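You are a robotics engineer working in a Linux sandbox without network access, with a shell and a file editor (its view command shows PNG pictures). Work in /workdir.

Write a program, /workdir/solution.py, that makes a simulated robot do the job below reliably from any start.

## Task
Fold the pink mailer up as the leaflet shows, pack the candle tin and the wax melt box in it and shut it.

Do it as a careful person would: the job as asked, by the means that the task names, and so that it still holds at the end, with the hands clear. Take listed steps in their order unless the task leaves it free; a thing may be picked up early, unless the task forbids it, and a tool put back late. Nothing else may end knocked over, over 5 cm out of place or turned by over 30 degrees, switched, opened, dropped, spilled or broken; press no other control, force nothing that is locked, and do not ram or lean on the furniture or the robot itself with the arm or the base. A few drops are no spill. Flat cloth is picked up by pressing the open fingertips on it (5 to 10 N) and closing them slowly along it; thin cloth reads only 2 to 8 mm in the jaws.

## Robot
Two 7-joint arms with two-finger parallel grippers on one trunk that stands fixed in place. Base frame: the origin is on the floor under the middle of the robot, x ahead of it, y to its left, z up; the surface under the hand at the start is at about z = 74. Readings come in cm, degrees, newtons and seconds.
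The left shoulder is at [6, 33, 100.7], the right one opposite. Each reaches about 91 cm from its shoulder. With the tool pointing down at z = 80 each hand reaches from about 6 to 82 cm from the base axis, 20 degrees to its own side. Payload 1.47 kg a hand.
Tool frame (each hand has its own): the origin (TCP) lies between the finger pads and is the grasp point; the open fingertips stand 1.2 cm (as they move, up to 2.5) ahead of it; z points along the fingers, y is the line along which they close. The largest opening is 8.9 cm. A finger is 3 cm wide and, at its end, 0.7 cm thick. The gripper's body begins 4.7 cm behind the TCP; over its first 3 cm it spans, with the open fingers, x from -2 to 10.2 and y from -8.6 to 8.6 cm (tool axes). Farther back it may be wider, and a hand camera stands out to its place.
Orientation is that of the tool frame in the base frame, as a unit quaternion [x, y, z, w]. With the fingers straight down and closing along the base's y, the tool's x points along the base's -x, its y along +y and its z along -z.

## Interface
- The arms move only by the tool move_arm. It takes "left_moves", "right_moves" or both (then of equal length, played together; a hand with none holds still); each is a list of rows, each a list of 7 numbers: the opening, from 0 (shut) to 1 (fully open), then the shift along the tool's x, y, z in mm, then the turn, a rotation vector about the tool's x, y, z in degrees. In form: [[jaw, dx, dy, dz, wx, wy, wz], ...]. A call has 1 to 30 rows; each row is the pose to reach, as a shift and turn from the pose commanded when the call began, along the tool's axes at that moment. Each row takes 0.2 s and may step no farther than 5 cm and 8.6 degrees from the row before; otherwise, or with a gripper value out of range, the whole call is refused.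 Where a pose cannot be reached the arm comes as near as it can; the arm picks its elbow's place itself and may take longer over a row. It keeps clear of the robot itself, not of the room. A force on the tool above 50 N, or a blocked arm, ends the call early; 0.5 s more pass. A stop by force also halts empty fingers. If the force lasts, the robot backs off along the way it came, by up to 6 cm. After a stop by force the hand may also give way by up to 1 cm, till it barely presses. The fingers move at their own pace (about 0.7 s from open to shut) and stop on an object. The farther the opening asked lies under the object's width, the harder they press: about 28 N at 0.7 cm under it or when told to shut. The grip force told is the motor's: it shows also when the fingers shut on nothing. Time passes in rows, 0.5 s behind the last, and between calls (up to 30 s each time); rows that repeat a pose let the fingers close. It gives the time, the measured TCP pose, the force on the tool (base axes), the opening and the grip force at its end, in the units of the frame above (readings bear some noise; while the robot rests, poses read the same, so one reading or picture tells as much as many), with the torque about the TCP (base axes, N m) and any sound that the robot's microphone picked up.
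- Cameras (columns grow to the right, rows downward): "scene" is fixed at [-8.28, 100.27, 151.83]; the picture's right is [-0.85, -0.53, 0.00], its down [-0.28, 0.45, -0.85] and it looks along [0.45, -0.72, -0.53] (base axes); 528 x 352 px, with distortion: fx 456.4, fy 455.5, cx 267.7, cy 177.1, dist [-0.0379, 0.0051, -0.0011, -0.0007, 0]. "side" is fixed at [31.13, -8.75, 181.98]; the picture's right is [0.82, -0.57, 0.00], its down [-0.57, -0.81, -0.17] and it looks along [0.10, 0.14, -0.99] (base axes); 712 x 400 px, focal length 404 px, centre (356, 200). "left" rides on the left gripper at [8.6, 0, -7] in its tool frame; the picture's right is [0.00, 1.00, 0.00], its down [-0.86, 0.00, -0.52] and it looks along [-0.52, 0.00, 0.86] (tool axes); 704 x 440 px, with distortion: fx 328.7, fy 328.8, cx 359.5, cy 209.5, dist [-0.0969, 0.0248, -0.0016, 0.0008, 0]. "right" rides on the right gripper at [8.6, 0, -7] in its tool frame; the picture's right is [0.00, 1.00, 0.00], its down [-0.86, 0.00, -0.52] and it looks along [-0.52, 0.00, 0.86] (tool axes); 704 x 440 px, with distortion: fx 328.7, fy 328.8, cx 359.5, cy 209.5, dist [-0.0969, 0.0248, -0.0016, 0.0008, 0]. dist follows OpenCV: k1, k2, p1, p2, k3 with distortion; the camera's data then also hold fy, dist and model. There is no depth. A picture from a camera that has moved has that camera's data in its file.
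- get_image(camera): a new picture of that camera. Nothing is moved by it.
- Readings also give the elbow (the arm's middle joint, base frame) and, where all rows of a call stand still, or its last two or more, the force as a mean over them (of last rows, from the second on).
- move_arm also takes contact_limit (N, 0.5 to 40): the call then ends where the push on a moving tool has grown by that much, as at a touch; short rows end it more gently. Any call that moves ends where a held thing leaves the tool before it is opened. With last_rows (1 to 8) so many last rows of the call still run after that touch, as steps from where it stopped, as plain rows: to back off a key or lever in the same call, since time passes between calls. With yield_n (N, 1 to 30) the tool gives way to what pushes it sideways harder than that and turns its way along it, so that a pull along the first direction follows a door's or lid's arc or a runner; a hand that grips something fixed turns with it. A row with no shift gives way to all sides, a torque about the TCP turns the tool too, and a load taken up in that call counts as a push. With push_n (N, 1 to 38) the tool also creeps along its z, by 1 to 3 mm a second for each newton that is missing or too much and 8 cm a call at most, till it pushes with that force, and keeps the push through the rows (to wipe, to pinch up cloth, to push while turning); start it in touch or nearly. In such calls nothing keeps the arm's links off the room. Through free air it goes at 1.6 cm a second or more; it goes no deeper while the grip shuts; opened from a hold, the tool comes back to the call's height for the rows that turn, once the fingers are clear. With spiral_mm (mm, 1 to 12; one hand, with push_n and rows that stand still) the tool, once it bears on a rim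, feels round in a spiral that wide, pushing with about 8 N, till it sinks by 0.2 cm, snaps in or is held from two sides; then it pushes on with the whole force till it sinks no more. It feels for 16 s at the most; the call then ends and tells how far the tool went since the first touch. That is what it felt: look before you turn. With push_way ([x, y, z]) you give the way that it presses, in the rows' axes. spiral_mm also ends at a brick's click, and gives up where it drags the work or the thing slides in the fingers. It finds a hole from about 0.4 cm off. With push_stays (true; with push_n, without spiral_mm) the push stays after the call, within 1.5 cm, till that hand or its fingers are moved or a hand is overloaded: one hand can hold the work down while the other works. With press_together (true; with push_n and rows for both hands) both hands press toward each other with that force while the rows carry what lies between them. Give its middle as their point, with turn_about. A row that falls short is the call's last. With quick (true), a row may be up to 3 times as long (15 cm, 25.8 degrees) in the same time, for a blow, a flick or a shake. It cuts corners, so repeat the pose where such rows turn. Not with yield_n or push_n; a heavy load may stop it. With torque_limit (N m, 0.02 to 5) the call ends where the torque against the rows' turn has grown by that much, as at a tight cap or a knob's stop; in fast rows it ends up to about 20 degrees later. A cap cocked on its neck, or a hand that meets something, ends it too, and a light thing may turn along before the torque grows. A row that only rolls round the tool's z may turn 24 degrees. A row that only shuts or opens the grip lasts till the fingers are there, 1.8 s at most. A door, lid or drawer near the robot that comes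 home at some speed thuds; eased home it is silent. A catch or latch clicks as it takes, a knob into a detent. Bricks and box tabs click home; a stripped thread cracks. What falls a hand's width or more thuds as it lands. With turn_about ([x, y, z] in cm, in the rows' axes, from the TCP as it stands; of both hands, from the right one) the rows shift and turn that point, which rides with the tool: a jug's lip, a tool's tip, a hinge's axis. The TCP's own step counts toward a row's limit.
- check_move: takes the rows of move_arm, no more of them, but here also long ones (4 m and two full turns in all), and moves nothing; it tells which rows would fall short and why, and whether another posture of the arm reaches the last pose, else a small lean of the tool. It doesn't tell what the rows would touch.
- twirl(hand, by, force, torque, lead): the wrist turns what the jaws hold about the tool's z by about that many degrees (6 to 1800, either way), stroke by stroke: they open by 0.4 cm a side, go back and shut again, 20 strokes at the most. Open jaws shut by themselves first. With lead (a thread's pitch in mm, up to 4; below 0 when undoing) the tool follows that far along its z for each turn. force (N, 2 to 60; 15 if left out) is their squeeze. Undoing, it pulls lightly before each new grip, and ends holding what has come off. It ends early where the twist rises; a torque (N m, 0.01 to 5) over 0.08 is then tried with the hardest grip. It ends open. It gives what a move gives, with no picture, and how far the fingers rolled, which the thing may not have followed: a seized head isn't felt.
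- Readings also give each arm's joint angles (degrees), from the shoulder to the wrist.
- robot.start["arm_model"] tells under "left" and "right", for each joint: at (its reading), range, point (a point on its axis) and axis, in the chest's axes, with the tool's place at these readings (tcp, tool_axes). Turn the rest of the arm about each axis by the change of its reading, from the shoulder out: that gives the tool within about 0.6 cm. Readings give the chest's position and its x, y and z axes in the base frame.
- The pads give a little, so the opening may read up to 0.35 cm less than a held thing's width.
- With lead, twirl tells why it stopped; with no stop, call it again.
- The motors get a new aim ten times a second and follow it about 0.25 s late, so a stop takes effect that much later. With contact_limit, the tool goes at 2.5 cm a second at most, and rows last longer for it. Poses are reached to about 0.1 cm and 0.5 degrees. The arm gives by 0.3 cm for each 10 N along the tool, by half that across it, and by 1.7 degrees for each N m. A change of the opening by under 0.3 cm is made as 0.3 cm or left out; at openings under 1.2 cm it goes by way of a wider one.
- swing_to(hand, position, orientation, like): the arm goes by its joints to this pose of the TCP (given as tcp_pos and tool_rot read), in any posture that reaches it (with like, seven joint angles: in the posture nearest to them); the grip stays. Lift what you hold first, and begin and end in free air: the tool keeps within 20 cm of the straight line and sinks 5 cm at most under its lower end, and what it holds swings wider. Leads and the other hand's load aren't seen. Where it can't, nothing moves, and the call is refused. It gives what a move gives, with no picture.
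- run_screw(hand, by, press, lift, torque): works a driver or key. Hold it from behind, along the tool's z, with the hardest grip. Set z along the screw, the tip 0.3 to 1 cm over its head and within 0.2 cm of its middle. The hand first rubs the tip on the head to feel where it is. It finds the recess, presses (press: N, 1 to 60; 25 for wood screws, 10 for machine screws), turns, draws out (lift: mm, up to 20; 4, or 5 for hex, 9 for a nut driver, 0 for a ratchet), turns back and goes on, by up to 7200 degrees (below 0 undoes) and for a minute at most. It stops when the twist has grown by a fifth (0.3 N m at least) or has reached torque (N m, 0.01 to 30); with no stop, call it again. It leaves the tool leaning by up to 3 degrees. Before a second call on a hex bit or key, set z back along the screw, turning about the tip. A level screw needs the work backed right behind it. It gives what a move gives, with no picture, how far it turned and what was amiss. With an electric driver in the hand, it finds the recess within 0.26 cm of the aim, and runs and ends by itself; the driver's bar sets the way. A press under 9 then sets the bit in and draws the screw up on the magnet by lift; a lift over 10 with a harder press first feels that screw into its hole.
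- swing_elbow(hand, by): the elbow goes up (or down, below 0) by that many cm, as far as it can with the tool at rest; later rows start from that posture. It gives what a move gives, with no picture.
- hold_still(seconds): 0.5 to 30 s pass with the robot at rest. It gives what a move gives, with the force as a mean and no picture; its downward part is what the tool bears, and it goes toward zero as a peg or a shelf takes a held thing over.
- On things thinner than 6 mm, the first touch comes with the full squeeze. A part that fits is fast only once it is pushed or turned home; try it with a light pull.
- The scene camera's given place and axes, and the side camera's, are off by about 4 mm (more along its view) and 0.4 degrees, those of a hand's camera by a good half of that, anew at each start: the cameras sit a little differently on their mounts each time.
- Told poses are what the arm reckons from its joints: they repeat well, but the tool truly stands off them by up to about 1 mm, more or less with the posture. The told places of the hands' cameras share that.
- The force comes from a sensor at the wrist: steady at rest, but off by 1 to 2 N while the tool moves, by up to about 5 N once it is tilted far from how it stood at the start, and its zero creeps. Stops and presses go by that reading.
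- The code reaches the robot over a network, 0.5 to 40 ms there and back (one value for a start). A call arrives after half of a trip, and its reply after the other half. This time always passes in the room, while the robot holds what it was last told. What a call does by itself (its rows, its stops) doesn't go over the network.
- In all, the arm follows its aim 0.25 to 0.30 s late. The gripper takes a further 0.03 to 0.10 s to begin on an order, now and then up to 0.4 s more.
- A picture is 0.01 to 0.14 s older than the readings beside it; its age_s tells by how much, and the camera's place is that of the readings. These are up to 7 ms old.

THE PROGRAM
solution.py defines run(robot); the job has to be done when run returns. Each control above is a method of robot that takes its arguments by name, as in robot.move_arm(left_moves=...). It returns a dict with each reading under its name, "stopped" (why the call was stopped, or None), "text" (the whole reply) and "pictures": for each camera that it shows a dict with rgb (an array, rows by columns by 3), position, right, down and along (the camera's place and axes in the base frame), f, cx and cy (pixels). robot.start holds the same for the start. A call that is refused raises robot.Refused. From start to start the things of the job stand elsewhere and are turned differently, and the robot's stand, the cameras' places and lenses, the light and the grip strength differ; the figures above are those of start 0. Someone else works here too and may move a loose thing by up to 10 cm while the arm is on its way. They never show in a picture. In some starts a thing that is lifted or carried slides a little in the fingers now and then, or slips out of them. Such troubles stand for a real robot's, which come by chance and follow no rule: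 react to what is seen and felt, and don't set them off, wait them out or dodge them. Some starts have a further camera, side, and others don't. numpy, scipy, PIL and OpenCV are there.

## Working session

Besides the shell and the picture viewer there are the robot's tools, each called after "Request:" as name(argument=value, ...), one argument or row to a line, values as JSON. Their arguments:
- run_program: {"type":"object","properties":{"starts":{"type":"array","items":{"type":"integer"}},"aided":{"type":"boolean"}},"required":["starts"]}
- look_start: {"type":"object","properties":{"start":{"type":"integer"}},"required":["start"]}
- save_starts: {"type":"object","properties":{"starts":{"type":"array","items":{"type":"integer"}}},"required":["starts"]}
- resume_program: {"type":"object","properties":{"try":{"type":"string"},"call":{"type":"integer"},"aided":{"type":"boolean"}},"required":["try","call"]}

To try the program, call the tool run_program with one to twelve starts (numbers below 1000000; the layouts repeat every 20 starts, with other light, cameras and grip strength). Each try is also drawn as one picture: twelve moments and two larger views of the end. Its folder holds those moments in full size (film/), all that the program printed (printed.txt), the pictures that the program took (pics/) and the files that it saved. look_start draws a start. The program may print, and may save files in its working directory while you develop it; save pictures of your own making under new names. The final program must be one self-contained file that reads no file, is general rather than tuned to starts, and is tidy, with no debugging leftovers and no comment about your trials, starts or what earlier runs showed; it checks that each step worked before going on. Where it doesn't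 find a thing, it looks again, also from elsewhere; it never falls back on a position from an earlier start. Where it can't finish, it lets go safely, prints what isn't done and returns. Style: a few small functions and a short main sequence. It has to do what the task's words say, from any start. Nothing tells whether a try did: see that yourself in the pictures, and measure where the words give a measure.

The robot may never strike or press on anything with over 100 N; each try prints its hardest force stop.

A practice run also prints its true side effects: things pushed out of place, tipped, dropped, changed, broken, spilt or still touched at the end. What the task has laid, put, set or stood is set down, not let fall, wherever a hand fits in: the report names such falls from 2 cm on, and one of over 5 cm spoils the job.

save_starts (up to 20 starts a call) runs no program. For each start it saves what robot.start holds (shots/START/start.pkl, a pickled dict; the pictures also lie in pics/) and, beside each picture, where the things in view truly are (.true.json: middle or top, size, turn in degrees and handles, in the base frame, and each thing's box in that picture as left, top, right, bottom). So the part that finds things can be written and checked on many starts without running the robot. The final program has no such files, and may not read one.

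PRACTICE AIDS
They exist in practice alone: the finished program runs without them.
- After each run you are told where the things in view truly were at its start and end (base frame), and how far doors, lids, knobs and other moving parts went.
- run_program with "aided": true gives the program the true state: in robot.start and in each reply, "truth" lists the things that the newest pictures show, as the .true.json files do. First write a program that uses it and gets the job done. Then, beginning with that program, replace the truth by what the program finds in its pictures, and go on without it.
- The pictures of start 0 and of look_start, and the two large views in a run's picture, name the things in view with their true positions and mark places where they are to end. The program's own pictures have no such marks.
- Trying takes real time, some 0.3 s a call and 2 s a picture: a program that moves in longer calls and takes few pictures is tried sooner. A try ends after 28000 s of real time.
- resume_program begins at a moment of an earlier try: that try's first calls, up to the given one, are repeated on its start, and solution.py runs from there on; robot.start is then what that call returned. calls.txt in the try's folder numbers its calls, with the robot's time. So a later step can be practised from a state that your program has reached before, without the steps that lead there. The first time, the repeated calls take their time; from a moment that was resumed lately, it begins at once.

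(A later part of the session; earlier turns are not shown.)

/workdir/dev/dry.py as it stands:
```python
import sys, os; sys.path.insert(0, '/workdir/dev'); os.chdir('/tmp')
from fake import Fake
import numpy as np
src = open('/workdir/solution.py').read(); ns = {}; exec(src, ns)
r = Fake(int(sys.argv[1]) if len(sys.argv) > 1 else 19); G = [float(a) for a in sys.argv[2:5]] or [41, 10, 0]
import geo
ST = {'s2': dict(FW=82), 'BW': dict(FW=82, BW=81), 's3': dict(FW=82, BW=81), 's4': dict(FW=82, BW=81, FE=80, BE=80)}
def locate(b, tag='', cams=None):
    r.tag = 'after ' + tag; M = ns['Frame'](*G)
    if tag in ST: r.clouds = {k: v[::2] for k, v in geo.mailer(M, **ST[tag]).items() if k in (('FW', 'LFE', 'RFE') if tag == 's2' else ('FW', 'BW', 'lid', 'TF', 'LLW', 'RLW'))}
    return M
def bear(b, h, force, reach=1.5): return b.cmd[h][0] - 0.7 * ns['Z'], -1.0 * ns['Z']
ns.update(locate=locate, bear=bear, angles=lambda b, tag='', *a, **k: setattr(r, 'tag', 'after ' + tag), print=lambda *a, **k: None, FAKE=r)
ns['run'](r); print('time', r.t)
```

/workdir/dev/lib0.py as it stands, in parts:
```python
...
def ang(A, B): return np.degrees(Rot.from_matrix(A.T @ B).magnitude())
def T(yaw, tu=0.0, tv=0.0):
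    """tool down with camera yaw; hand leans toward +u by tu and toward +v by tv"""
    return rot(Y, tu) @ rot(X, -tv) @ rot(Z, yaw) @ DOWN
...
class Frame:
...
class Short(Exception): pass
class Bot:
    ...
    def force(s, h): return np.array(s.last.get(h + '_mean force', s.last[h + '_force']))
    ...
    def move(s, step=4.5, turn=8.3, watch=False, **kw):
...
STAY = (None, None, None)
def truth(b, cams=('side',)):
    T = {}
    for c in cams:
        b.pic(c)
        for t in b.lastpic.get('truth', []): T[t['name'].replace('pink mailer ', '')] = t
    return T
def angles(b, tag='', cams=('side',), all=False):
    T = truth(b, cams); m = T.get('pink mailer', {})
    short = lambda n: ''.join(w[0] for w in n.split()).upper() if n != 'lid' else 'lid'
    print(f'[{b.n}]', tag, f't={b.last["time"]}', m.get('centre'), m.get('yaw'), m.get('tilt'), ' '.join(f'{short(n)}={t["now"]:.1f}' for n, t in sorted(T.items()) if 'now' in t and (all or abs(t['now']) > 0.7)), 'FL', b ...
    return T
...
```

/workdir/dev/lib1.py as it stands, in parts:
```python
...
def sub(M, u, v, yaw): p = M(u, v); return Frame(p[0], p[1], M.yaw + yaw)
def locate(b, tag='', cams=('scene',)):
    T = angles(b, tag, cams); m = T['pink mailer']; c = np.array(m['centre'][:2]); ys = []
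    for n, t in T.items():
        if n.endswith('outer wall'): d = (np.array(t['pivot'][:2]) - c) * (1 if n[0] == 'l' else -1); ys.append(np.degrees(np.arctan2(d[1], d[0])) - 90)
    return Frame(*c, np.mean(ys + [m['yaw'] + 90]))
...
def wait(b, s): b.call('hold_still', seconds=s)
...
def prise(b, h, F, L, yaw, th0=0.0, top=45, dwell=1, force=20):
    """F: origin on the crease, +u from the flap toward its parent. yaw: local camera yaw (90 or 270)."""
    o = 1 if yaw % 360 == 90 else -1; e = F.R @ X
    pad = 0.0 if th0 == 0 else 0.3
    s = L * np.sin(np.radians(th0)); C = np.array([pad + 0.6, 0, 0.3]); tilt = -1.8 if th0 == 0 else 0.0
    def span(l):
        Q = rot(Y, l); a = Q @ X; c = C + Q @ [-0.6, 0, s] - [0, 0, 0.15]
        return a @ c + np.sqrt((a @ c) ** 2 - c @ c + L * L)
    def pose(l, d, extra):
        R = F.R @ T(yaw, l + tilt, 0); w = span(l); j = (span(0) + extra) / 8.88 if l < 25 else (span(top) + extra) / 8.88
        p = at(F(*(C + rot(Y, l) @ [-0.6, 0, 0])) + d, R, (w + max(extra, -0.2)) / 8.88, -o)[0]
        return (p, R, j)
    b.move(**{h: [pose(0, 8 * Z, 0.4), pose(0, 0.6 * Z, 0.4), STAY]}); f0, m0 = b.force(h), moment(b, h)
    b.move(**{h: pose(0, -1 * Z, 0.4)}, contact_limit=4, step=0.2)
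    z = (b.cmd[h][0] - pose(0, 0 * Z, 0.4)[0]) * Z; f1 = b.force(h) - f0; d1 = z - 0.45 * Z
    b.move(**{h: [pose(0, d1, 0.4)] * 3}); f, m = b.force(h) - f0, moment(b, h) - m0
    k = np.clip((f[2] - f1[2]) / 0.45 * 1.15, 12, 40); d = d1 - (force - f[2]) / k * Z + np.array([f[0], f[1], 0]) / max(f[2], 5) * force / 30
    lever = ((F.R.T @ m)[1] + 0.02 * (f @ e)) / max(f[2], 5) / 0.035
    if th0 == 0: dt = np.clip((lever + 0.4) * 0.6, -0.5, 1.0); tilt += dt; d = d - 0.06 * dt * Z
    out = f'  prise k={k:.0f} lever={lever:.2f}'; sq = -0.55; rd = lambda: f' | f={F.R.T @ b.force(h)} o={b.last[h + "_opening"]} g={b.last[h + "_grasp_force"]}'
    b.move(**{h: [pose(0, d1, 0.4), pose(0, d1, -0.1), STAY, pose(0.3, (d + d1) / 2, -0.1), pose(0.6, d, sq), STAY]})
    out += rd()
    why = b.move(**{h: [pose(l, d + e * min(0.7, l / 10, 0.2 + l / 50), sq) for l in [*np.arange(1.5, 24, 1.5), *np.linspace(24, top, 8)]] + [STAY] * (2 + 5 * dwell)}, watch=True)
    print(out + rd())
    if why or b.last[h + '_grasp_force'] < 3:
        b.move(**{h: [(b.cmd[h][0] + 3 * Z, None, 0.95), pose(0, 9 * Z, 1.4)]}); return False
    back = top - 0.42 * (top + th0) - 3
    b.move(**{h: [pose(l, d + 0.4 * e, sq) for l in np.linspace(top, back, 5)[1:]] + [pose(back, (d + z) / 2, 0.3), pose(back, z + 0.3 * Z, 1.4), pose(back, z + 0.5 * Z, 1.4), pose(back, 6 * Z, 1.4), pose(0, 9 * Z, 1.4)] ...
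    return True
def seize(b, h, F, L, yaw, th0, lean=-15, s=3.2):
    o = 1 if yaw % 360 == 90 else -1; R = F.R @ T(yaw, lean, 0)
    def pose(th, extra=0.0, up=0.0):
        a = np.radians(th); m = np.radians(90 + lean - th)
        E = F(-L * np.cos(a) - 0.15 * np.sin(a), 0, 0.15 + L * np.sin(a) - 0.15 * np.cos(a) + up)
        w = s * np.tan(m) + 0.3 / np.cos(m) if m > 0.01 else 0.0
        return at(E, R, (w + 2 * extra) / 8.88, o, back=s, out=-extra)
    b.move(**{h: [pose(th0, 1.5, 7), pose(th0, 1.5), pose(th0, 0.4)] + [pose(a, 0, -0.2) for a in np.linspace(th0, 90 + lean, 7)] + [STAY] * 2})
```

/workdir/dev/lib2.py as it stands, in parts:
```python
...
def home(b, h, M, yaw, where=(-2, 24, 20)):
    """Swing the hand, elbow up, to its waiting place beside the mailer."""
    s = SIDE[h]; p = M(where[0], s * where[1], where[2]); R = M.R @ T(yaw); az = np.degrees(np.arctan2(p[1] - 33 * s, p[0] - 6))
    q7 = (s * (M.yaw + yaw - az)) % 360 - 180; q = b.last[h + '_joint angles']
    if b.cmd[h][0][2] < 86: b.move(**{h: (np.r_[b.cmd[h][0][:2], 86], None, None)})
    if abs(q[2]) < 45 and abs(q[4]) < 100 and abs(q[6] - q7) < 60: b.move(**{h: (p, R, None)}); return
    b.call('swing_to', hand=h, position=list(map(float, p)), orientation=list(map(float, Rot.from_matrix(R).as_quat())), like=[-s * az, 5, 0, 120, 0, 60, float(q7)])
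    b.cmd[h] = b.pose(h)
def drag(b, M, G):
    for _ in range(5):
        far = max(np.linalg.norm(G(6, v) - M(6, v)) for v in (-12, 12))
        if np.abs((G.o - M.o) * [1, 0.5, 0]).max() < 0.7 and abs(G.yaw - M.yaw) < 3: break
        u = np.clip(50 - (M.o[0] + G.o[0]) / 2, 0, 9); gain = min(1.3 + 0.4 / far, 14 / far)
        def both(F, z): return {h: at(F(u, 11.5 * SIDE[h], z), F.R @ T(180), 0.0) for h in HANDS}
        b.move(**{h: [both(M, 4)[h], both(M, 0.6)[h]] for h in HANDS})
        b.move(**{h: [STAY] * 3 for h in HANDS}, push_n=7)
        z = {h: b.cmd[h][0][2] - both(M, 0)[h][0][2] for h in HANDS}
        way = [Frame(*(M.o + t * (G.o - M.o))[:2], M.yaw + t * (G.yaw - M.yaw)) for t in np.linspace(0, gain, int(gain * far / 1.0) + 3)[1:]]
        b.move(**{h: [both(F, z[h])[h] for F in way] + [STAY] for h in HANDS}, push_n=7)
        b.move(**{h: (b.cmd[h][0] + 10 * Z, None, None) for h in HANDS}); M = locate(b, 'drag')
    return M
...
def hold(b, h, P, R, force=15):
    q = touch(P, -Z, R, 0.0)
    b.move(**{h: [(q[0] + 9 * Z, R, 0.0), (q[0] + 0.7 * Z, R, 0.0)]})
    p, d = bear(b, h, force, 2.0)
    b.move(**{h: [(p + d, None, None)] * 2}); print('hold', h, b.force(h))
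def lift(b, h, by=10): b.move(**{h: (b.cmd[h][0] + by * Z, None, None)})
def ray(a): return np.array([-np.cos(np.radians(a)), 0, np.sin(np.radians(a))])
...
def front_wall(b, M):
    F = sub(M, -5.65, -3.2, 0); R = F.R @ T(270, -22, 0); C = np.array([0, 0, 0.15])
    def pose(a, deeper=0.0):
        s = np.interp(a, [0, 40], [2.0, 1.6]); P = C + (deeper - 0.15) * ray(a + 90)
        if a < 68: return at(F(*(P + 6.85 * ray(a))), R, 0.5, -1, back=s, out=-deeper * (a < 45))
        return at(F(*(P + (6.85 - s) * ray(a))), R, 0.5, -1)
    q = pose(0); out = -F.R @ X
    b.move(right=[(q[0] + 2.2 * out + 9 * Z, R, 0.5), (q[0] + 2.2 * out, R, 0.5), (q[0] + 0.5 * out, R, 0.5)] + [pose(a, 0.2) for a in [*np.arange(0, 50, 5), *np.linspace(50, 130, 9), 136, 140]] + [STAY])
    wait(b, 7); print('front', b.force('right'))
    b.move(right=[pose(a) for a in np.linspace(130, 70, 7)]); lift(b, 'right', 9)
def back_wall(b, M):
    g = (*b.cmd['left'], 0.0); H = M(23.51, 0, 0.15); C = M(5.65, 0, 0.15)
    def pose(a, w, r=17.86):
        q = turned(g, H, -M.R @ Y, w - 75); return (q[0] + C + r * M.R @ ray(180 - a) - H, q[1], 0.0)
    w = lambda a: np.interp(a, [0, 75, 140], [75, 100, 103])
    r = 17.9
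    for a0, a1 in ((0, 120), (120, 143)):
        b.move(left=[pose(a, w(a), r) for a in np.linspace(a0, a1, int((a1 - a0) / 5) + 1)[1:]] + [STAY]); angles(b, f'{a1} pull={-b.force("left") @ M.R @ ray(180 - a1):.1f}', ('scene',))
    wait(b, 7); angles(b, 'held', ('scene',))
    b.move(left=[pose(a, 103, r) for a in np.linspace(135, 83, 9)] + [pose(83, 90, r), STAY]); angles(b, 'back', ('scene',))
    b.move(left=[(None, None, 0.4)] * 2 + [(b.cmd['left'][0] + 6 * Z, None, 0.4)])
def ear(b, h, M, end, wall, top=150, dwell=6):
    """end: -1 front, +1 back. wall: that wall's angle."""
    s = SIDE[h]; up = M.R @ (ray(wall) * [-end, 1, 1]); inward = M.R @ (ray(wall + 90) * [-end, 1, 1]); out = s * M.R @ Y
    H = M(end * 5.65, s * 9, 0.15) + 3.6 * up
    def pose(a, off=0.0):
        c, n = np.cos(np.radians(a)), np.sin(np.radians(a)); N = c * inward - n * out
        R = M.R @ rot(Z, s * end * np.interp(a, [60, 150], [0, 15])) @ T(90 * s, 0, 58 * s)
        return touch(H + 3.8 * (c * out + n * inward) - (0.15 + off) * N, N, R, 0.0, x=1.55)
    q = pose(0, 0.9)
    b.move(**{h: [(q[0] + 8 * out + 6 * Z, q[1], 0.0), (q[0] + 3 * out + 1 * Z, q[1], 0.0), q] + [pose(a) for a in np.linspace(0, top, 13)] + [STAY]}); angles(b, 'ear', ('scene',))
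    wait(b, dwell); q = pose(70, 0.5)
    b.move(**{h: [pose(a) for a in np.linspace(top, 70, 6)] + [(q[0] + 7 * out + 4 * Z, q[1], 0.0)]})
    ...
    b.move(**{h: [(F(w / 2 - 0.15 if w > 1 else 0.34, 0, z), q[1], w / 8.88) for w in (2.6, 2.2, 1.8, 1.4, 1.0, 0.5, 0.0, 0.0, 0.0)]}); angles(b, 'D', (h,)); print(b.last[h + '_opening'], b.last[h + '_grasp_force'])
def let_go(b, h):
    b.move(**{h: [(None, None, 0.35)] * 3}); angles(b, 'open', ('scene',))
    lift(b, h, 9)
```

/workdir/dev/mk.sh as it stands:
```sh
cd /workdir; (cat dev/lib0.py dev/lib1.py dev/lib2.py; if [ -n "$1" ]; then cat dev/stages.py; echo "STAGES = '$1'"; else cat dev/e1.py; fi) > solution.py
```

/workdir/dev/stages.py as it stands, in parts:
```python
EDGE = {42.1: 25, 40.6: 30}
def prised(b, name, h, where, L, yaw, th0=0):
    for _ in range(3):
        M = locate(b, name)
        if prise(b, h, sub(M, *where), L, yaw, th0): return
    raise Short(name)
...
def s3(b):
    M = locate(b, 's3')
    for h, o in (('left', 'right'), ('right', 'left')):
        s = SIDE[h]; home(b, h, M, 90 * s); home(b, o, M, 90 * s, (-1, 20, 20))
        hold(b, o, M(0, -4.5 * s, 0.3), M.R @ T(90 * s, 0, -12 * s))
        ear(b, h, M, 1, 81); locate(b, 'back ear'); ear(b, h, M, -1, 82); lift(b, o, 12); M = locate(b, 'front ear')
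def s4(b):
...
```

Request:
resume_program(
  try="043_start19",
  call=130,
  aided=true,
)

```text
start 19: the program ran to its end; ended at 311 s after 35 calls; force stops 0; side effects: none; picture: runs/044_start19/film.png
truly, at the start (base frame, cm): pink mailer middle [42.1, 11.2, 74.1], turned -82.0 degrees; candle tin middle [33.5, -20.5, 75.3], turned -38.0 degrees; pink mailer inside top [42.5, 11.2, 74.3], turned -82.0 degrees; wax melt box middle [53.2, -18.7, 75.0], turned -15.0 degrees; grooved post middle [48.7, -44.0, 80.8], turned -90.0 degrees; lantern roof middle [59.9, -38.0, 76.7], turned -90.0 degrees; grooved post middle [44.2, -44.0, 80.8], turned -90.0 degrees; grooved post middle [39.7, -44.0, 80.8], turned -90.0 degrees; pink mailer left outer wall middle [40.3, 23.8, 74.1], turned to -0.0 degrees (shut 90.0, open 0.0); red pillar candle middle [35.9, -34.0, 77.5], turned 90.0 degrees; pink mailer left wall top middle [39.8, 27.6, 74.1], turned to 0.0 degrees (shut 90.0, open 0.0); pink mailer left back ear middle [49.4, 23.8, 74.1], turned to 0.0 degrees (shut 90.0, open 0.0); pink mailer left front ear middle [31.6, 21.3, 74.1], turned to -0.0 degrees (shut 90.0, open 0.0); pink mailer left inner wall middle [39.2, 31.3, 74.1], turned to 0.0 degrees (shut 90.0, open 0.0); pink mailer back wall middle [51.2, 12.5, 74.1], turned to -0.0 degrees (shut 90.0, open 0.0); post holder middle [41.9, -44.0, 75.2], turned -90.0 degrees
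truly, at the end (base frame, cm): pink mailer middle [45.6, 11.6, 74.2], turned -75.0 degrees; candle tin middle [33.5, -20.5, 75.3], turned -38.0 degrees; pink mailer inside top [45.9, 11.7, 74.3], turned -75.0 degrees; wax melt box middle [53.2, -18.7, 75.0], turned -15.0 degrees; pink mailer right front ear middle [42.0, -1.2, 77.3], turned to 8.2 degrees (shut 90.0, open 0.0); pink mailer left front ear middle [35.8, 21.0, 77.2], turned to 1.1 degrees (shut 90.0, open 0.0); pink mailer left outer wall middle [42.3, 24.0, 74.2], turned to 0.7 degrees (shut 90.0, open 0.0); pink mailer right outer wall middle [48.8, -0.8, 74.2], turned to -0.0 degrees (shut 90.0, open 0.0); pink mailer front wall middle [38.7, 9.8, 77.2], turned to 64.9 degrees (shut 90.0, open 0.0); pink mailer left wall top middle [41.3, 27.7, 74.2], turned to 0.4 degrees (shut 90.0, open 0.0); pink mailer right wall top middle [49.8, -4.4, 74.2], turned to 2.0 degrees (shut 90.0, open 0.0); pink mailer left inner wall middle [40.4, 31.1, 75.4], turned to 18.8 degrees (shut 90.0, open 0.0); pink mailer left back ear middle [51.3, 25.0, 74.2], turned to 1.3 degrees (shut 90.0, open 0.0); pink mailer right inner wall middle [50.7, -7.7, 75.6], turned to 23.6 degrees (shut 90.0, open 0.0); pink mailer right back ear middle [57.2, 2.8, 74.2], turned to 0.2 degrees (shut 90.0, open 0.0); pink mailer back wall middle [54.4, 14.0, 74.2], turned to -0.0 degrees (shut 90.0, open 0.0)
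truly, parts that move: pink mailer left outer wall turns from 90 (shut) to 0 (open) degrees: -0 at the start, -0.1 to 0.7 on the way, 0.7 at the end; pink mailer left wall top turns from 90 (shut) to 0 (open) degrees: 0 at the start, -0.6 to 1.3 on the way, 0.4 at the end; pink mailer left back ear turns from 90 (shut) to 0 (open) degrees: 0 at the start, 0 to 1.4 on the way, 1.3 at the end; pink mailer left front ear turns from 90 (shut) to 0 (open) degrees: -0 at the start, -6.6 to 1.3 on the way, 1.1 at the end; pink mailer left inner wall turns from 90 (shut) to 0 (open) degrees: 0 at the start, 0 to 43.9 on the way, 18.8 at the end; pink mailer back wall turns from 90 (shut) to 0 (open) degrees: -0 at the start, -0.1 to 0.2 on the way, -0 at the end; pink mailer right back ear turns from 90 (shut) to 0 (open) degrees: 0 at the start, -0.1 to 0.4 on the way, 0.2 at the end; pink mailer right wall top turns from 90 (shut) to 0 (open) degrees: 0 at the start, -1 to 2.4 on the way, 2 at the end
[1] s4 t=259.7 [45.5, 11.9, 74.2] -75.0 0 FW=64.7 LFE=1.1 LIW=18.4 RFE=8.2 RIW=16.7 FL [0.5 0.6 0.2] FR [-0.3  0.7 -0.3]
hold left [-0.2 -0.1 11.6]
[10] A t=278.0 [45.5, 11.9, 74.1] -75.0 0 FW=64.8 LBE=1.4 LFE=1.1 LIW=18.5 RFE=8.2 RIW=23.6 RWT=1.9 FL [-0.8  0.2 14.1] FR [-0.1  0.4 -0.4]
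[12] B t=279.4 [45.5, 11.9, 74.1] -75.0 0 FW=64.8 LBE=1.4 LFE=1.1 LIW=18.5 RFE=8.2 RIW=23.6 RWT=1.9 FL [-0.9 -0.1 14. ] FR [-0.3  0.6  0. ]
[14] C t=282.2 [45.5, 11.9, 74.1] -75.0 0 FW=64.8 LBE=1.4 LFE=1.1 LIW=18.5 RFE=8.2 RIW=23.6 RWT=1.9 FL [-0.9  0.2 13.8] FR [-0.3  0.7 -0.1]
[16] D t=285.8 [45.5, 11.9, 74.1] -75.0 0 FW=64.8 LBE=1.4 LFE=1.1 LIW=18.5 RFE=8.2 RIW=23.6 RWT=1.9 FL [-0.76  0.23 13.81] FR [-0.09  0.62 -0.14]
0.0 21.7
[18] side t=287.0 [45.4, 11.9, 74.2] -75.0 0 FW=64.9 LBE=1.4 LFE=1.1 RFE=8.2 RIW=23.6 RWT=1.9 FL [0.  0.7 0.1] FR [-0.1  0.7 -0.3]
== stage 4 ends at call 18
[19] s5 t=287.0 [45.4, 11.9, 74.2] -75.0 0 FW=64.9 LBE=1.4 LFE=1.1 RFE=8.2 RIW=23.6 RWT=1.9 FL [0.  0.7 0.1] FR [-0.1  0.7 -0.3]
[22] A t=298.4 [45.6, 11.6, 74.2] -75.0 0 FW=64.9 LBE=1.3 LFE=1.1 LIW=18.8 RFE=8.2 RIW=23.6 RWT=2.0 FL [0.7 0.7 0.8] FR [-0.3  0.5 -0.2]
[24] B t=299.9 [45.6, 11.6, 74.2] -75.0 0 FW=64.9 LBE=1.3 LFE=1.1 LIW=18.8 RFE=8.2 RIW=23.6 RWT=2.0 FL [0.9 0.9 0.6] FR [ 0.   0.4 -0.2]
[26] C t=302.6 [45.6, 11.6, 74.2] -75.0 0 FW=64.9 LBE=1.3 LFE=1.1 LIW=18.8 RFE=8.2 RIW=23.6 RWT=2.0 FL [-0.1  0.5  0.2] FR [-0.4  0.3 -0.2]
[28] D t=305.9 [45.6, 11.6, 74.2] -75.0 0 FW=64.9 LBE=1.3 LFE=1.1 LIW=18.8 RFE=8.2 RIW=23.6 RWT=2.0 FL [-0.13  0.59  0.14] FR [-0.26  0.31 -0.22]
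0.0 23.3
[30] open t=307.3 [45.6, 11.6, 74.2] -75.0 0 FW=64.9 LBE=1.3 LFE=1.1 LIW=18.8 RFE=8.2 RIW=23.6 RWT=2.0 FL [-0.08  0.58  0.12] FR [-0.27  0.3  -0.22]
[33] open t=309.9 [45.6, 11.6, 74.2] -75.0 0 FW=64.9 LBE=1.3 LFE=1.1 LIW=18.8 RFE=8.2 RIW=23.6 RWT=2.0 FL [-0.07  0.68  0.12] FR [-0.31  0.49  0.03]
[35] side t=310.9 [45.6, 11.6, 74.2] -75.0 0 FW=64.9 LBE=1.3 LFE=1.1 LIW=18.8 RFE=8.2 RIW=23.6 RWT=2.0 FL [-0.1  0.7  0.2] FR [ 0.2  0.1 -0.1]
== stage 5 ends at call 35
```

```bash
cd /workdir
python3 - <<'E'
s=open('dev/lib1.py').read()
s=s.replace("    T = angles(b, tag, cams); m = T['pink mailer']","    T = angles(b, tag, cams) if tag else truth(b, cams); b.ang = {**getattr(b, 'ang', {}), **{n: t['now'] for n, t in T.items() if 'now' in t}}; m = T['pink mailer']")
s=s.replace("if l < 25 else (span(top)","if l < 25 or top < 30 else (span(top)")
s=s.replace("[*np.arange(1.5, 24, 1.5), *np.linspace(24, top, 8)]] + [STAY] * (2 + 5 * dwell)}, watch=True)","[*np.arange(1.5, 24, 1.5), *np.linspace(24, top, 8 if top > 30 else 2)]] + [STAY] * 7}, watch=True)\n    if not why and dwell > 1: wait(b, dwell - 1)")
s=s.replace("back = top - 0.42 * (top + th0) - 3","back = max(2, top - 0.42 * (top + th0) - 4)")
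s=s.replace("; print(out + rd())","").replace("    print(out + rd())\n    if why or b.last[h + '_grasp_force'] < 3:\n","    if why or b.last[h + '_grasp_force'] < 3:\n        print('FAILED', out + rd())\n")
s=s.replace("def seize(b, h, F, L, yaw, th0, lean=-15, s=3.2):\n","def seize(b, h, F, L, yaw, th0, lean=-15, s=3.2):\n    s = min(s, L * np.sin(np.radians(th0)) + 0.1)\n")
open('dev/lib1.py','w').write(s)
s=open('dev/stages.py').read()
a=s.index('def prised'); b=s.index('def s3')
s=s[:a]+'''def prised(b, name, h, where, L, yaw):
    for _ in range(3):
        M = locate(b)
        if prise(b, h, sub(M, *where), L, yaw): return
    raise Short(name)
def s0(b):
    M = locate(b); b.edge = edge = EDGE.get(round(M.o[0], 1), 20); G = Frame(np.clip(41, edge + 6.5, edge + 10.3), 10, 0)
    home(b, 'right', M, -180, (7, 16, 14)); home(b, 'left', M, 180, (7, 14, 14))
    M = drag(b, M, G)
    home(b, 'left', M, 270, (8, 10, 14)); home(b, 'right', M, -90, (-10, 8, 14))
    hold(b, 'left', M(2.5, 5.5, 0.3), M.R @ T(270, 30, 0), 18); front_wall(b, M); lift(b, 'left'); M = locate(b, 'FW')
def s1(b):
    M = locate(b); G = Frame(min(41.3, getattr(b, 'edge', 25) + 16.5), 9, 0)
    home(b, 'left', M, 180, (7, 14, 14)); home(b, 'right', M, -180, (7, 16, 14)); M = drag(b, M, G)
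    if M.o[0] < 39:
        home(b, 'left', M, 180, (8, 36, 22)); prised(b, 'LI', 'right', (0, 16.91, -90), 6.74, 270)
        home(b, 'right', G, -180, (-4, 42, 28)); home(b, "left", M, 180, (4, 0, 16))
    else:
        home(b, 'right', G, -180, (-4, 42, 28)); home(b, "left", M, 180, (0, 16, 14)); prised(b, 'LI', "left", (0, 16.91, -90), 6.74, 270)
    prised(b, 'RI', 'left', (0, -16.91, 90), 6.74, 90)
def s2(b):
    M = locate(b); home(b, 'left', M, 90, (12, 2, 16)); home(b, 'right', M, -180, (2, 26, 18)); log = []
    for _ in range(7):
        M = locate(b, cams=('scene', 'left')); th = b.ang['tuck flap']; log.append(th)
        if th > 28: break
        prise(b, 'left', sub(M, 23.51, 0, 180), 6.24, 270, th if th > 3 else 0, 45 if th > 3 else 26, 3)
    print('tuck', log); seize(b, 'left', sub(M, 23.51, 0, 180), 6.24, 270, th - 2); M = locate(b)
    hold(b, 'right', M(2.5, -14.5, 0.3), M.R @ T(180, 0, -30)); back_wall(b, M); lift(b, 'right'); b.move(left=(M(2, 24, 29), None, None)); M = locate(b, 'BW')
'''+s[b:]
s=s.replace("ear(b, h, M, 1, 81); locate(b, 'back ear'); ear(b, h, M, -1, 82); lift(b, o, 12); M = locate(b, 'front ear')","ear(b, h, M, 1, 77); ear(b, h, M, -1, 80); lift(b, o, 12); M = locate(b)")
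open('dev/stages.py','w').write(s)
s=open('dev/lib2.py').read()
s=s.replace("M = locate(b, 'drag')","M = locate(b)").replace("; print('hold', h, b.force(h))","").replace("; angles(b, 'ear', ('scene',))","").replace("top=150, dwell=6","top=140, dwell=5")
s=s.replace("; angles(b, f'{a1} pull={-b.force(\"left\") @ M.R @ ray(180 - a1):.1f}', ('scene',))","").replace("    wait(b, 7); angles(b, 'held', ('scene',))\n    b.move(left=[pose(a, 103","    wait(b, 7)\n    b.move(left=[pose(a, 103").replace("; angles(b, 'back', ('scene',))","")
s=s.replace("def let_go(b, h):\n    b.move(**{h: [(None, None, 0.35)] * 3}); angles(b, 'open', ('scene',))","def let_go(b, h):\n    b.move(**{h: [(None, None, 0.35)] * 3})")
open('dev/lib2.py','w').write(s)
s=open('dev/dry.py').read()
s=s.replace("    r.tag = 'after ' + tag;","    b.ang = {'tuck flap': getattr(b, 'ang', {'tuck flap': -10})['tuck flap'] + (15 if cams else 0)}\n    if tag: r.tag = 'after ' + tag\n   ")
open('dev/dry.py','w').write(s)
E
sh dev/mk.sh 012345; python3 dev/dry.py 19 36.5 9 0 | head -30
```

```text
   !23  t=50 hands 3.4 back
   !73 after s3 t=198 left j7 margin 2
   !89 after s4 t=253 right j7 margin 0
   !91 after B t=257 right j1 margin 0; hands 2.8 back
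   !92 after C t=259 right j1 margin 0
   !94 after s5 t=268 left j7 margin 0
   !100 after D t=278 right j1 margin 2
time 278.79999999999995
```

```bash
cd /workdir && ls -la . dev && cat dev/lib0.py dev/lib1.py
```

```text
.:
total 56
drwxr-xr-x  8 agent agent  4096 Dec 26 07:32 .
drwxr-xr-x 22 root  root   4096 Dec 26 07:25 ..
drwxr-xr-x  2 agent agent  4096 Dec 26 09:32 dev
drwxr-xr-x  2 agent agent  4096 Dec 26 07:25 pics
drwxr-xr-x 49 agent agent  4096 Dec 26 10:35 runs
drwxr-xr-x 22 agent agent  4096 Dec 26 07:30 shots
-rw-r--r--  1 agent agent 21105 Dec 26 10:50 solution.py
drwxr-xr-x  3 agent agent  4096 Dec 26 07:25 start0
drwxr-xr-x  2 agent agent  4096 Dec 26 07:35 v

dev:
total 76
drwxr-xr-x 2 agent agent 4096 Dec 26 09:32 .
drwxr-xr-x 8 agent agent 4096 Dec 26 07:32 ..
-rw-r--r-- 1 agent agent 1056 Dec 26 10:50 dry.py
-rw-r--r-- 1 agent agent  786 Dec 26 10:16 e1.py
-rw-r--r-- 1 agent agent 3333 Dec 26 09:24 fake.py
-rw-r--r-- 1 agent agent 4123 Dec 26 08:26 geo.py
-rw-r--r-- 1 agent agent 1980 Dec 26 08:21 kin.py
-rw-r--r-- 1 agent agent 6822 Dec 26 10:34 lib0.py
-rw-r--r-- 1 agent agent 4651 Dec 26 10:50 lib1.py
-rw-r--r-- 1 agent agent 6891 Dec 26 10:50 lib2.py
-rw-r--r-- 1 agent agent  155 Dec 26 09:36 mk.sh
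-rw-r--r-- 1 agent agent 2723 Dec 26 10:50 stages.py
-rw-r--r-- 1 agent agent 1554 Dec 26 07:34 vis.py
import numpy as np, cv2, json, time
from scipy.spatial.transform import Rotation as Rot
np.set_printoptions(precision=2, suppress=True, linewidth=160)
DOWN = np.diag([-1.0, 1.0, -1.0])
X, Y, Z = np.eye(3)
HANDS = ('left', 'right')
def rot(axis, deg): return Rot.from_rotvec(np.asarray(axis, float) * np.radians(deg)).as_matrix()
def ang(A, B): return np.degrees(Rot.from_matrix(A.T @ B).magnitude())
def T(yaw, tu=0.0, tv=0.0):
    """tool down with camera yaw; hand leans toward +u by tu and toward +v by tv"""
    return rot(Y, tu) @ rot(X, -tv) @ rot(Z, yaw) @ DOWN
def tiplen(j): return float(np.interp(j, [0, .125, .25, .375, .5, .625, .75, .875, 1], [2.44, 2.5, 2.51, 2.46, 2.36, 2.21, 2.0, 1.68, 1.22]))
def at(P, R, j, side=0, back=0.0, out=0.0, x=0.0):
    return (np.asarray(P) - R @ np.array([x, side * (j * 4.44 + out), tiplen(j) - back]), R, j)
class Frame:
    def __init__(s, x, y, yaw, z=74.0): s.o = np.array([x, y, z], float); s.R = rot(Z, yaw); s.yaw = yaw
    def __call__(s, u, v, h=0.0): return s.o + s.R @ np.array([u, v, h], float)
    def inv(s, P): return s.R.T @ (P - s.o)
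class Short(Exception): pass
class Bot:
    def __init__(s, robot):
        s.r = robot; s.last = robot.start; s.cmd = {}; s.jaw = {}; s.n = 0; s.watch = False; s.log = open('log.txt', 'w')
        for h in HANDS:
            s.cmd[h] = s.pose(h); s.jaw[h] = min(1.0, max(0.0, s.last[h + '_opening'] / 8.88))
    def pose(s, h): return np.array(s.last[h + '_tcp_pos'], float), Rot.from_quat(s.last[h + '_tool_rot']).as_matrix()
    def force(s, h): return np.array(s.last.get(h + '_mean force', s.last[h + '_force']))
    def call(s, name, **kw):
        r = getattr(s.r, name)(**kw); s.n += 1
        if 'time' in r and name != 'check_move': s.last = r
        odd = [l for l in r['text'].split('\n') if not l.startswith(('time', 'left_', 'right_', 'chest', 'left joints', 'right joints', 'taken', 'hardest press', 'stops so far'))]
        if odd and not (len(odd) == 1 and ('as much as was asked' in odd[0] or 'held thing' in odd[0] and not s.watch)): print('  #', s.n, ' | '.join(odd).replace('the force on the tool changed by as much as was asked; the commanded pose now lies on the row\'s line, as far along as the tool got', 'touch').replace("the commanded pose is now the measured one", "")[:200])
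        if name != 'get_image':
            s.log.write(f'{s.n} {name} t={s.last["time"]} {odd}\n' + ''.join(f'   {h} p={s.pose(h)[0]} F={s.force(h)} open={s.last[h+"_opening"]} g={s.last[h+"_grasp_force"]} q={np.round(s.last[h+"_joint angles"]).astype(int)}\n' for h in HANDS)); s.log.flush()
        return r
    def move(s, step=4.5, turn=8.3, watch=False, **kw):
        s.watch = watch
        paths = {h: kw.pop(h) for h in HANDS if h in kw}
        paths = {h: (w if isinstance(w, list) else [w]) for h, w in paths.items() if w is not None}
        N = max(len(w) for w in paths.values())
        dense = {h: [] for h in paths}; cur = {h: (*s.cmd[h], s.jaw[h]) for h in paths}
        for i in range(N):
            nxt = {}; n = 1
            for h, w in paths.items():
                t = w[min(i, len(w) - 1)]; c = cur[h]
                nxt[h] = (c[0] if t[0] is None else np.array(t[0], float), c[1] if t[1] is None else t[1], c[2] if t[2] is None else t[2])
                n = max(n, np.ceil(np.linalg.norm(nxt[h][0] - c[0]) / step - 1e-6), np.ceil(ang(c[1], nxt[h][1]) / turn - 1e-6))
            for h in paths:
                c, t = cur[h], nxt[h]; rv = Rot.from_matrix(c[1].T @ t[1]).as_rotvec()
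                for k in range(1, int(n) + 1):
                    u = k / n
                    dense[h].append((c[0] + u * (t[0] - c[0]), c[1] @ Rot.from_rotvec(u * rv).as_matrix(), c[2] + u * (t[2] - c[2])))
            cur = nxt
        M = len(next(iter(dense.values()))); a = 0; s.slipped = False
        while a < M:
            args = {}
            for h in dense:
                p0, R0 = s.cmd[h]
                args[h + '_moves'] = [[float(np.clip(j,0,1)), *map(float, 10 * R0.T @ (p - p0)), *map(float, np.degrees(Rot.from_matrix(R0.T @ R).as_rotvec()))] for p, R, j in dense[h][a:a + 30]]
            s.call('move_arm', **args, **kw); why = s.last['stopped']
            for h in dense:
                p, R, j = dense[h][a:a + 30][-1]; s.jaw[h] = j; q, Q = s.pose(h)
                e, re, f = np.linalg.norm(q - p), ang(R, Q), np.linalg.norm(s.force(h))
                free = f < 2.5 and (e > 0.15 or re > 0.7)
                s.cmd[h] = (q, Q) if why or free or 'push_n' in kw else (p, R)
                if not why and (e > 1.0 + 0.1 * f or re > 4) and 'push_n' not in kw:
                    s.show(); raise Short(f'{h} err {q-p} {re:.1f}')
            if why:
                for h in HANDS: s.cmd[h] = s.pose(h)
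            if why and 'held thing' in why and not watch:
                import re as _re
                k = a + int(_re.search(r'row (\d+)', s.last['text']).group(1)) - 1
                for h in dense: s.jaw[h] = dense[h][k][2]
                return s.move(step=step, turn=turn, **{h: dense[h][k:] for h in dense}, **kw)
            if why: break
            a += 30
        return s.last['stopped']
    def show(s, tag=''):
        for h in HANDS:
            p, R = s.pose(h)
            print(f'{tag} t={s.last["time"]} {h} p={p} F={s.force(h)} open={s.last[h+"_opening"]} g={s.last[h+"_grasp_force"]} q={np.round(s.last[h+"_joint angles"]).astype(int)}')
    def pic(s, cam):
        s.lastpic = s.call('get_image', camera=cam)
        return s.lastpic['pictures'][cam]
STAY = (None, None, None)
def truth(b, cams=('side',)):
    T = {}
    for c in cams:
        b.pic(c)
        for t in b.lastpic.get('truth', []): T[t['name'].replace('pink mailer ', '')] = t
    return T
def angles(b, tag='', cams=('side',), all=False):
    T = truth(b, cams); m = T.get('pink mailer', {})
    short = lambda n: ''.join(w[0] for w in n.split()).upper() if n != 'lid' else 'lid'
    print(f'[{b.n}]', tag, f't={b.last["time"]}', m.get('centre'), m.get('yaw'), m.get('tilt'), ' '.join(f'{short(n)}={t["now"]:.1f}' for n, t in sorted(T.items()) if 'now' in t and (all or abs(t['now']) > 0.7)), 'FL', b.force('left'), 'FR', b.force('right'))
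    return T
def point(b, h, side=0):
    p, R = b.pose(h); j = b.last[h + '_opening'] / 8.88
    return p + R @ np.array([0, side * j * 4.44, tiplen(j)])
def roll(b, **by):
    n = int(np.ceil(max(abs(v) for v in by.values()) / 23.5))
    b.call('move_arm', **{h + '_moves': [[b.jaw[h], 0, 0, 0, 0, 0, -a * k / n] for k in range(1, n + 1)] for h, a in by.items()})
    for h, a in by.items(): b.cmd[h] = (b.cmd[h][0], b.cmd[h][1] @ rot(Z, -a))
def hold(b, h, P, R, n=15):
    b.move(**{h: at(P - [0, 0, 1.0], R, 0.0)}, contact_limit=5, step=0.25)
    b.move(**{h: [STAY] * 3}, push_n=n, push_stays=True, push_way=list(R.T @ -Z))
DBG = ''
def turned(pose, P, axis, deg):
    Q = rot(axis, deg); return (P + Q @ (pose[0] - P), Q @ pose[1], pose[2])
def sub(M, u, v, yaw): p = M(u, v); return Frame(p[0], p[1], M.yaw + yaw)
def locate(b, tag='', cams=('scene',)):
    T = angles(b, tag, cams) if tag else truth(b, cams); b.ang = {**getattr(b, 'ang', {}), **{n: t['now'] for n, t in T.items() if 'now' in t}}; m = T['pink mailer']; c = np.array(m['centre'][:2]); ys = []
    for n, t in T.items():
        if n.endswith('outer wall'): d = (np.array(t['pivot'][:2]) - c) * (1 if n[0] == 'l' else -1); ys.append(np.degrees(np.arctan2(d[1], d[0])) - 90)
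    return Frame(*c, np.mean(ys + [m['yaw'] + 90]))
def bear(b, h, force, reach=1.5):
    """Lower until touch, then press with force. Returns (touch pose, offset of the pressing command)."""
    if not b.move(**{h: (b.cmd[h][0] - reach * Z, None, None)}, contact_limit=5, step=0.2): print('no touch')
    p = b.cmd[h][0]; f0 = b.force(h)[2]
    b.move(**{h: [(p - 0.6 * Z, None, None)] * 3})
    f = b.force(h); k = np.clip((f[2] - f0) / 0.6, 10, 30); d = 0.6 + (force - f[2]) / k
    side = np.array([f[0], f[1], 0]) / max(f[2], 5) * force / 16
    return p, -d * Z + side * min(1, 0.5 / (np.linalg.norm(side) + 1e-9))
def press(b, h, P, R, force=15, high=6):
    b.move(**{h: [at(P + high * Z, R, 0.0), at(P + 0.8 * Z, R, 0.0)]})
    p, d = bear(b, h, force, 2.0)
    b.move(**{h: [(p + d, None, None)] * 3}); print('press', h, b.force(h))
def wait(b, s): b.call('hold_still', seconds=s)
def moment(b, h): return np.array(b.last[h + '_moment'])
def prise(b, h, F, L, yaw, th0=0.0, top=45, dwell=1, force=20):
    """F: origin on the crease, +u from the flap toward its parent. yaw: local camera yaw (90 or 270)."""
    o = 1 if yaw % 360 == 90 else -1; e = F.R @ X
    pad = 0.0 if th0 == 0 else 0.3
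    s = L * np.sin(np.radians(th0)); C = np.array([pad + 0.6, 0, 0.3]); tilt = -1.8 if th0 == 0 else 0.0
    def span(l):
        Q = rot(Y, l); a = Q @ X; c = C + Q @ [-0.6, 0, s] - [0, 0, 0.15]
        return a @ c + np.sqrt((a @ c) ** 2 - c @ c + L * L)
    def pose(l, d, extra):
        R = F.R @ T(yaw, l + tilt, 0); w = span(l); j = (span(0) + extra) / 8.88 if l < 25 or top < 30 else (span(top) + extra) / 8.88
        p = at(F(*(C + rot(Y, l) @ [-0.6, 0, 0])) + d, R, (w + max(extra, -0.2)) / 8.88, -o)[0]
        return (p, R, j)
    b.move(**{h: [pose(0, 8 * Z, 0.4), pose(0, 0.6 * Z, 0.4), STAY]}); f0, m0 = b.force(h), moment(b, h)
    b.move(**{h: pose(0, -1 * Z, 0.4)}, contact_limit=4, step=0.2)
    z = (b.cmd[h][0] - pose(0, 0 * Z, 0.4)[0]) * Z; f1 = b.force(h) - f0; d1 = z - 0.45 * Z
    b.move(**{h: [pose(0, d1, 0.4)] * 3}); f, m = b.force(h) - f0, moment(b, h) - m0
    k = np.clip((f[2] - f1[2]) / 0.45 * 1.15, 12, 40); d = d1 - (force - f[2]) / k * Z + np.array([f[0], f[1], 0]) / max(f[2], 5) * force / 30
    lever = ((F.R.T @ m)[1] + 0.02 * (f @ e)) / max(f[2], 5) / 0.035
    if th0 == 0: dt = np.clip((lever + 0.4) * 0.6, -0.5, 1.0); tilt += dt; d = d - 0.06 * dt * Z
    out = f'  prise k={k:.0f} lever={lever:.2f}'; sq = -0.55; rd = lambda: f' | f={F.R.T @ b.force(h)} o={b.last[h + "_opening"]} g={b.last[h + "_grasp_force"]}'
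    b.move(**{h: [pose(0, d1, 0.4), pose(0, d1, -0.1), STAY, pose(0.3, (d + d1) / 2, -0.1), pose(0.6, d, sq), STAY]})
    out += rd()
    why = b.move(**{h: [pose(l, d + e * min(0.7, l / 10, 0.2 + l / 50), sq) for l in [*np.arange(1.5, 24, 1.5), *np.linspace(24, top, 8 if top > 30 else 2)]] + [STAY] * 7}, watch=True)
    if not why and dwell > 1: wait(b, dwell - 1)
    if why or b.last[h + '_grasp_force'] < 3:
        print('FAILED', out + rd())
        b.move(**{h: [(b.cmd[h][0] + 3 * Z, None, 0.95), pose(0, 9 * Z, 1.4)]}); return False
    back = max(2, top - 0.42 * (top + th0) - 4)
    b.move(**{h: [pose(l, d + 0.4 * e, sq) for l in np.linspace(top, back, 5)[1:]] + [pose(back, (d + z) / 2, 0.3), pose(back, z + 0.3 * Z, 1.4), pose(back, z + 0.5 * Z, 1.4), pose(back, 6 * Z, 1.4), pose(0, 9 * Z, 1.4)]})
    return True
def seize(b, h, F, L, yaw, th0, lean=-15, s=3.2):
    s = min(s, L * np.sin(np.radians(th0)) + 0.1)
    o = 1 if yaw % 360 == 90 else -1; R = F.R @ T(yaw, lean, 0)
    def pose(th, extra=0.0, up=0.0):
        a = np.radians(th); m = np.radians(90 + lean - th)
        E = F(-L * np.cos(a) - 0.15 * np.sin(a), 0, 0.15 + L * np.sin(a) - 0.15 * np.cos(a) + up)
        w = s * np.tan(m) + 0.3 / np.cos(m) if m > 0.01 else 0.0
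        return at(E, R, (w + 2 * extra) / 8.88, o, back=s, out=-extra)
    b.move(**{h: [pose(th0, 1.5, 7), pose(th0, 1.5), pose(th0, 0.4)] + [pose(a, 0, -0.2) for a in np.linspace(th0, 90 + lean, 7)] + [STAY] * 2})
```

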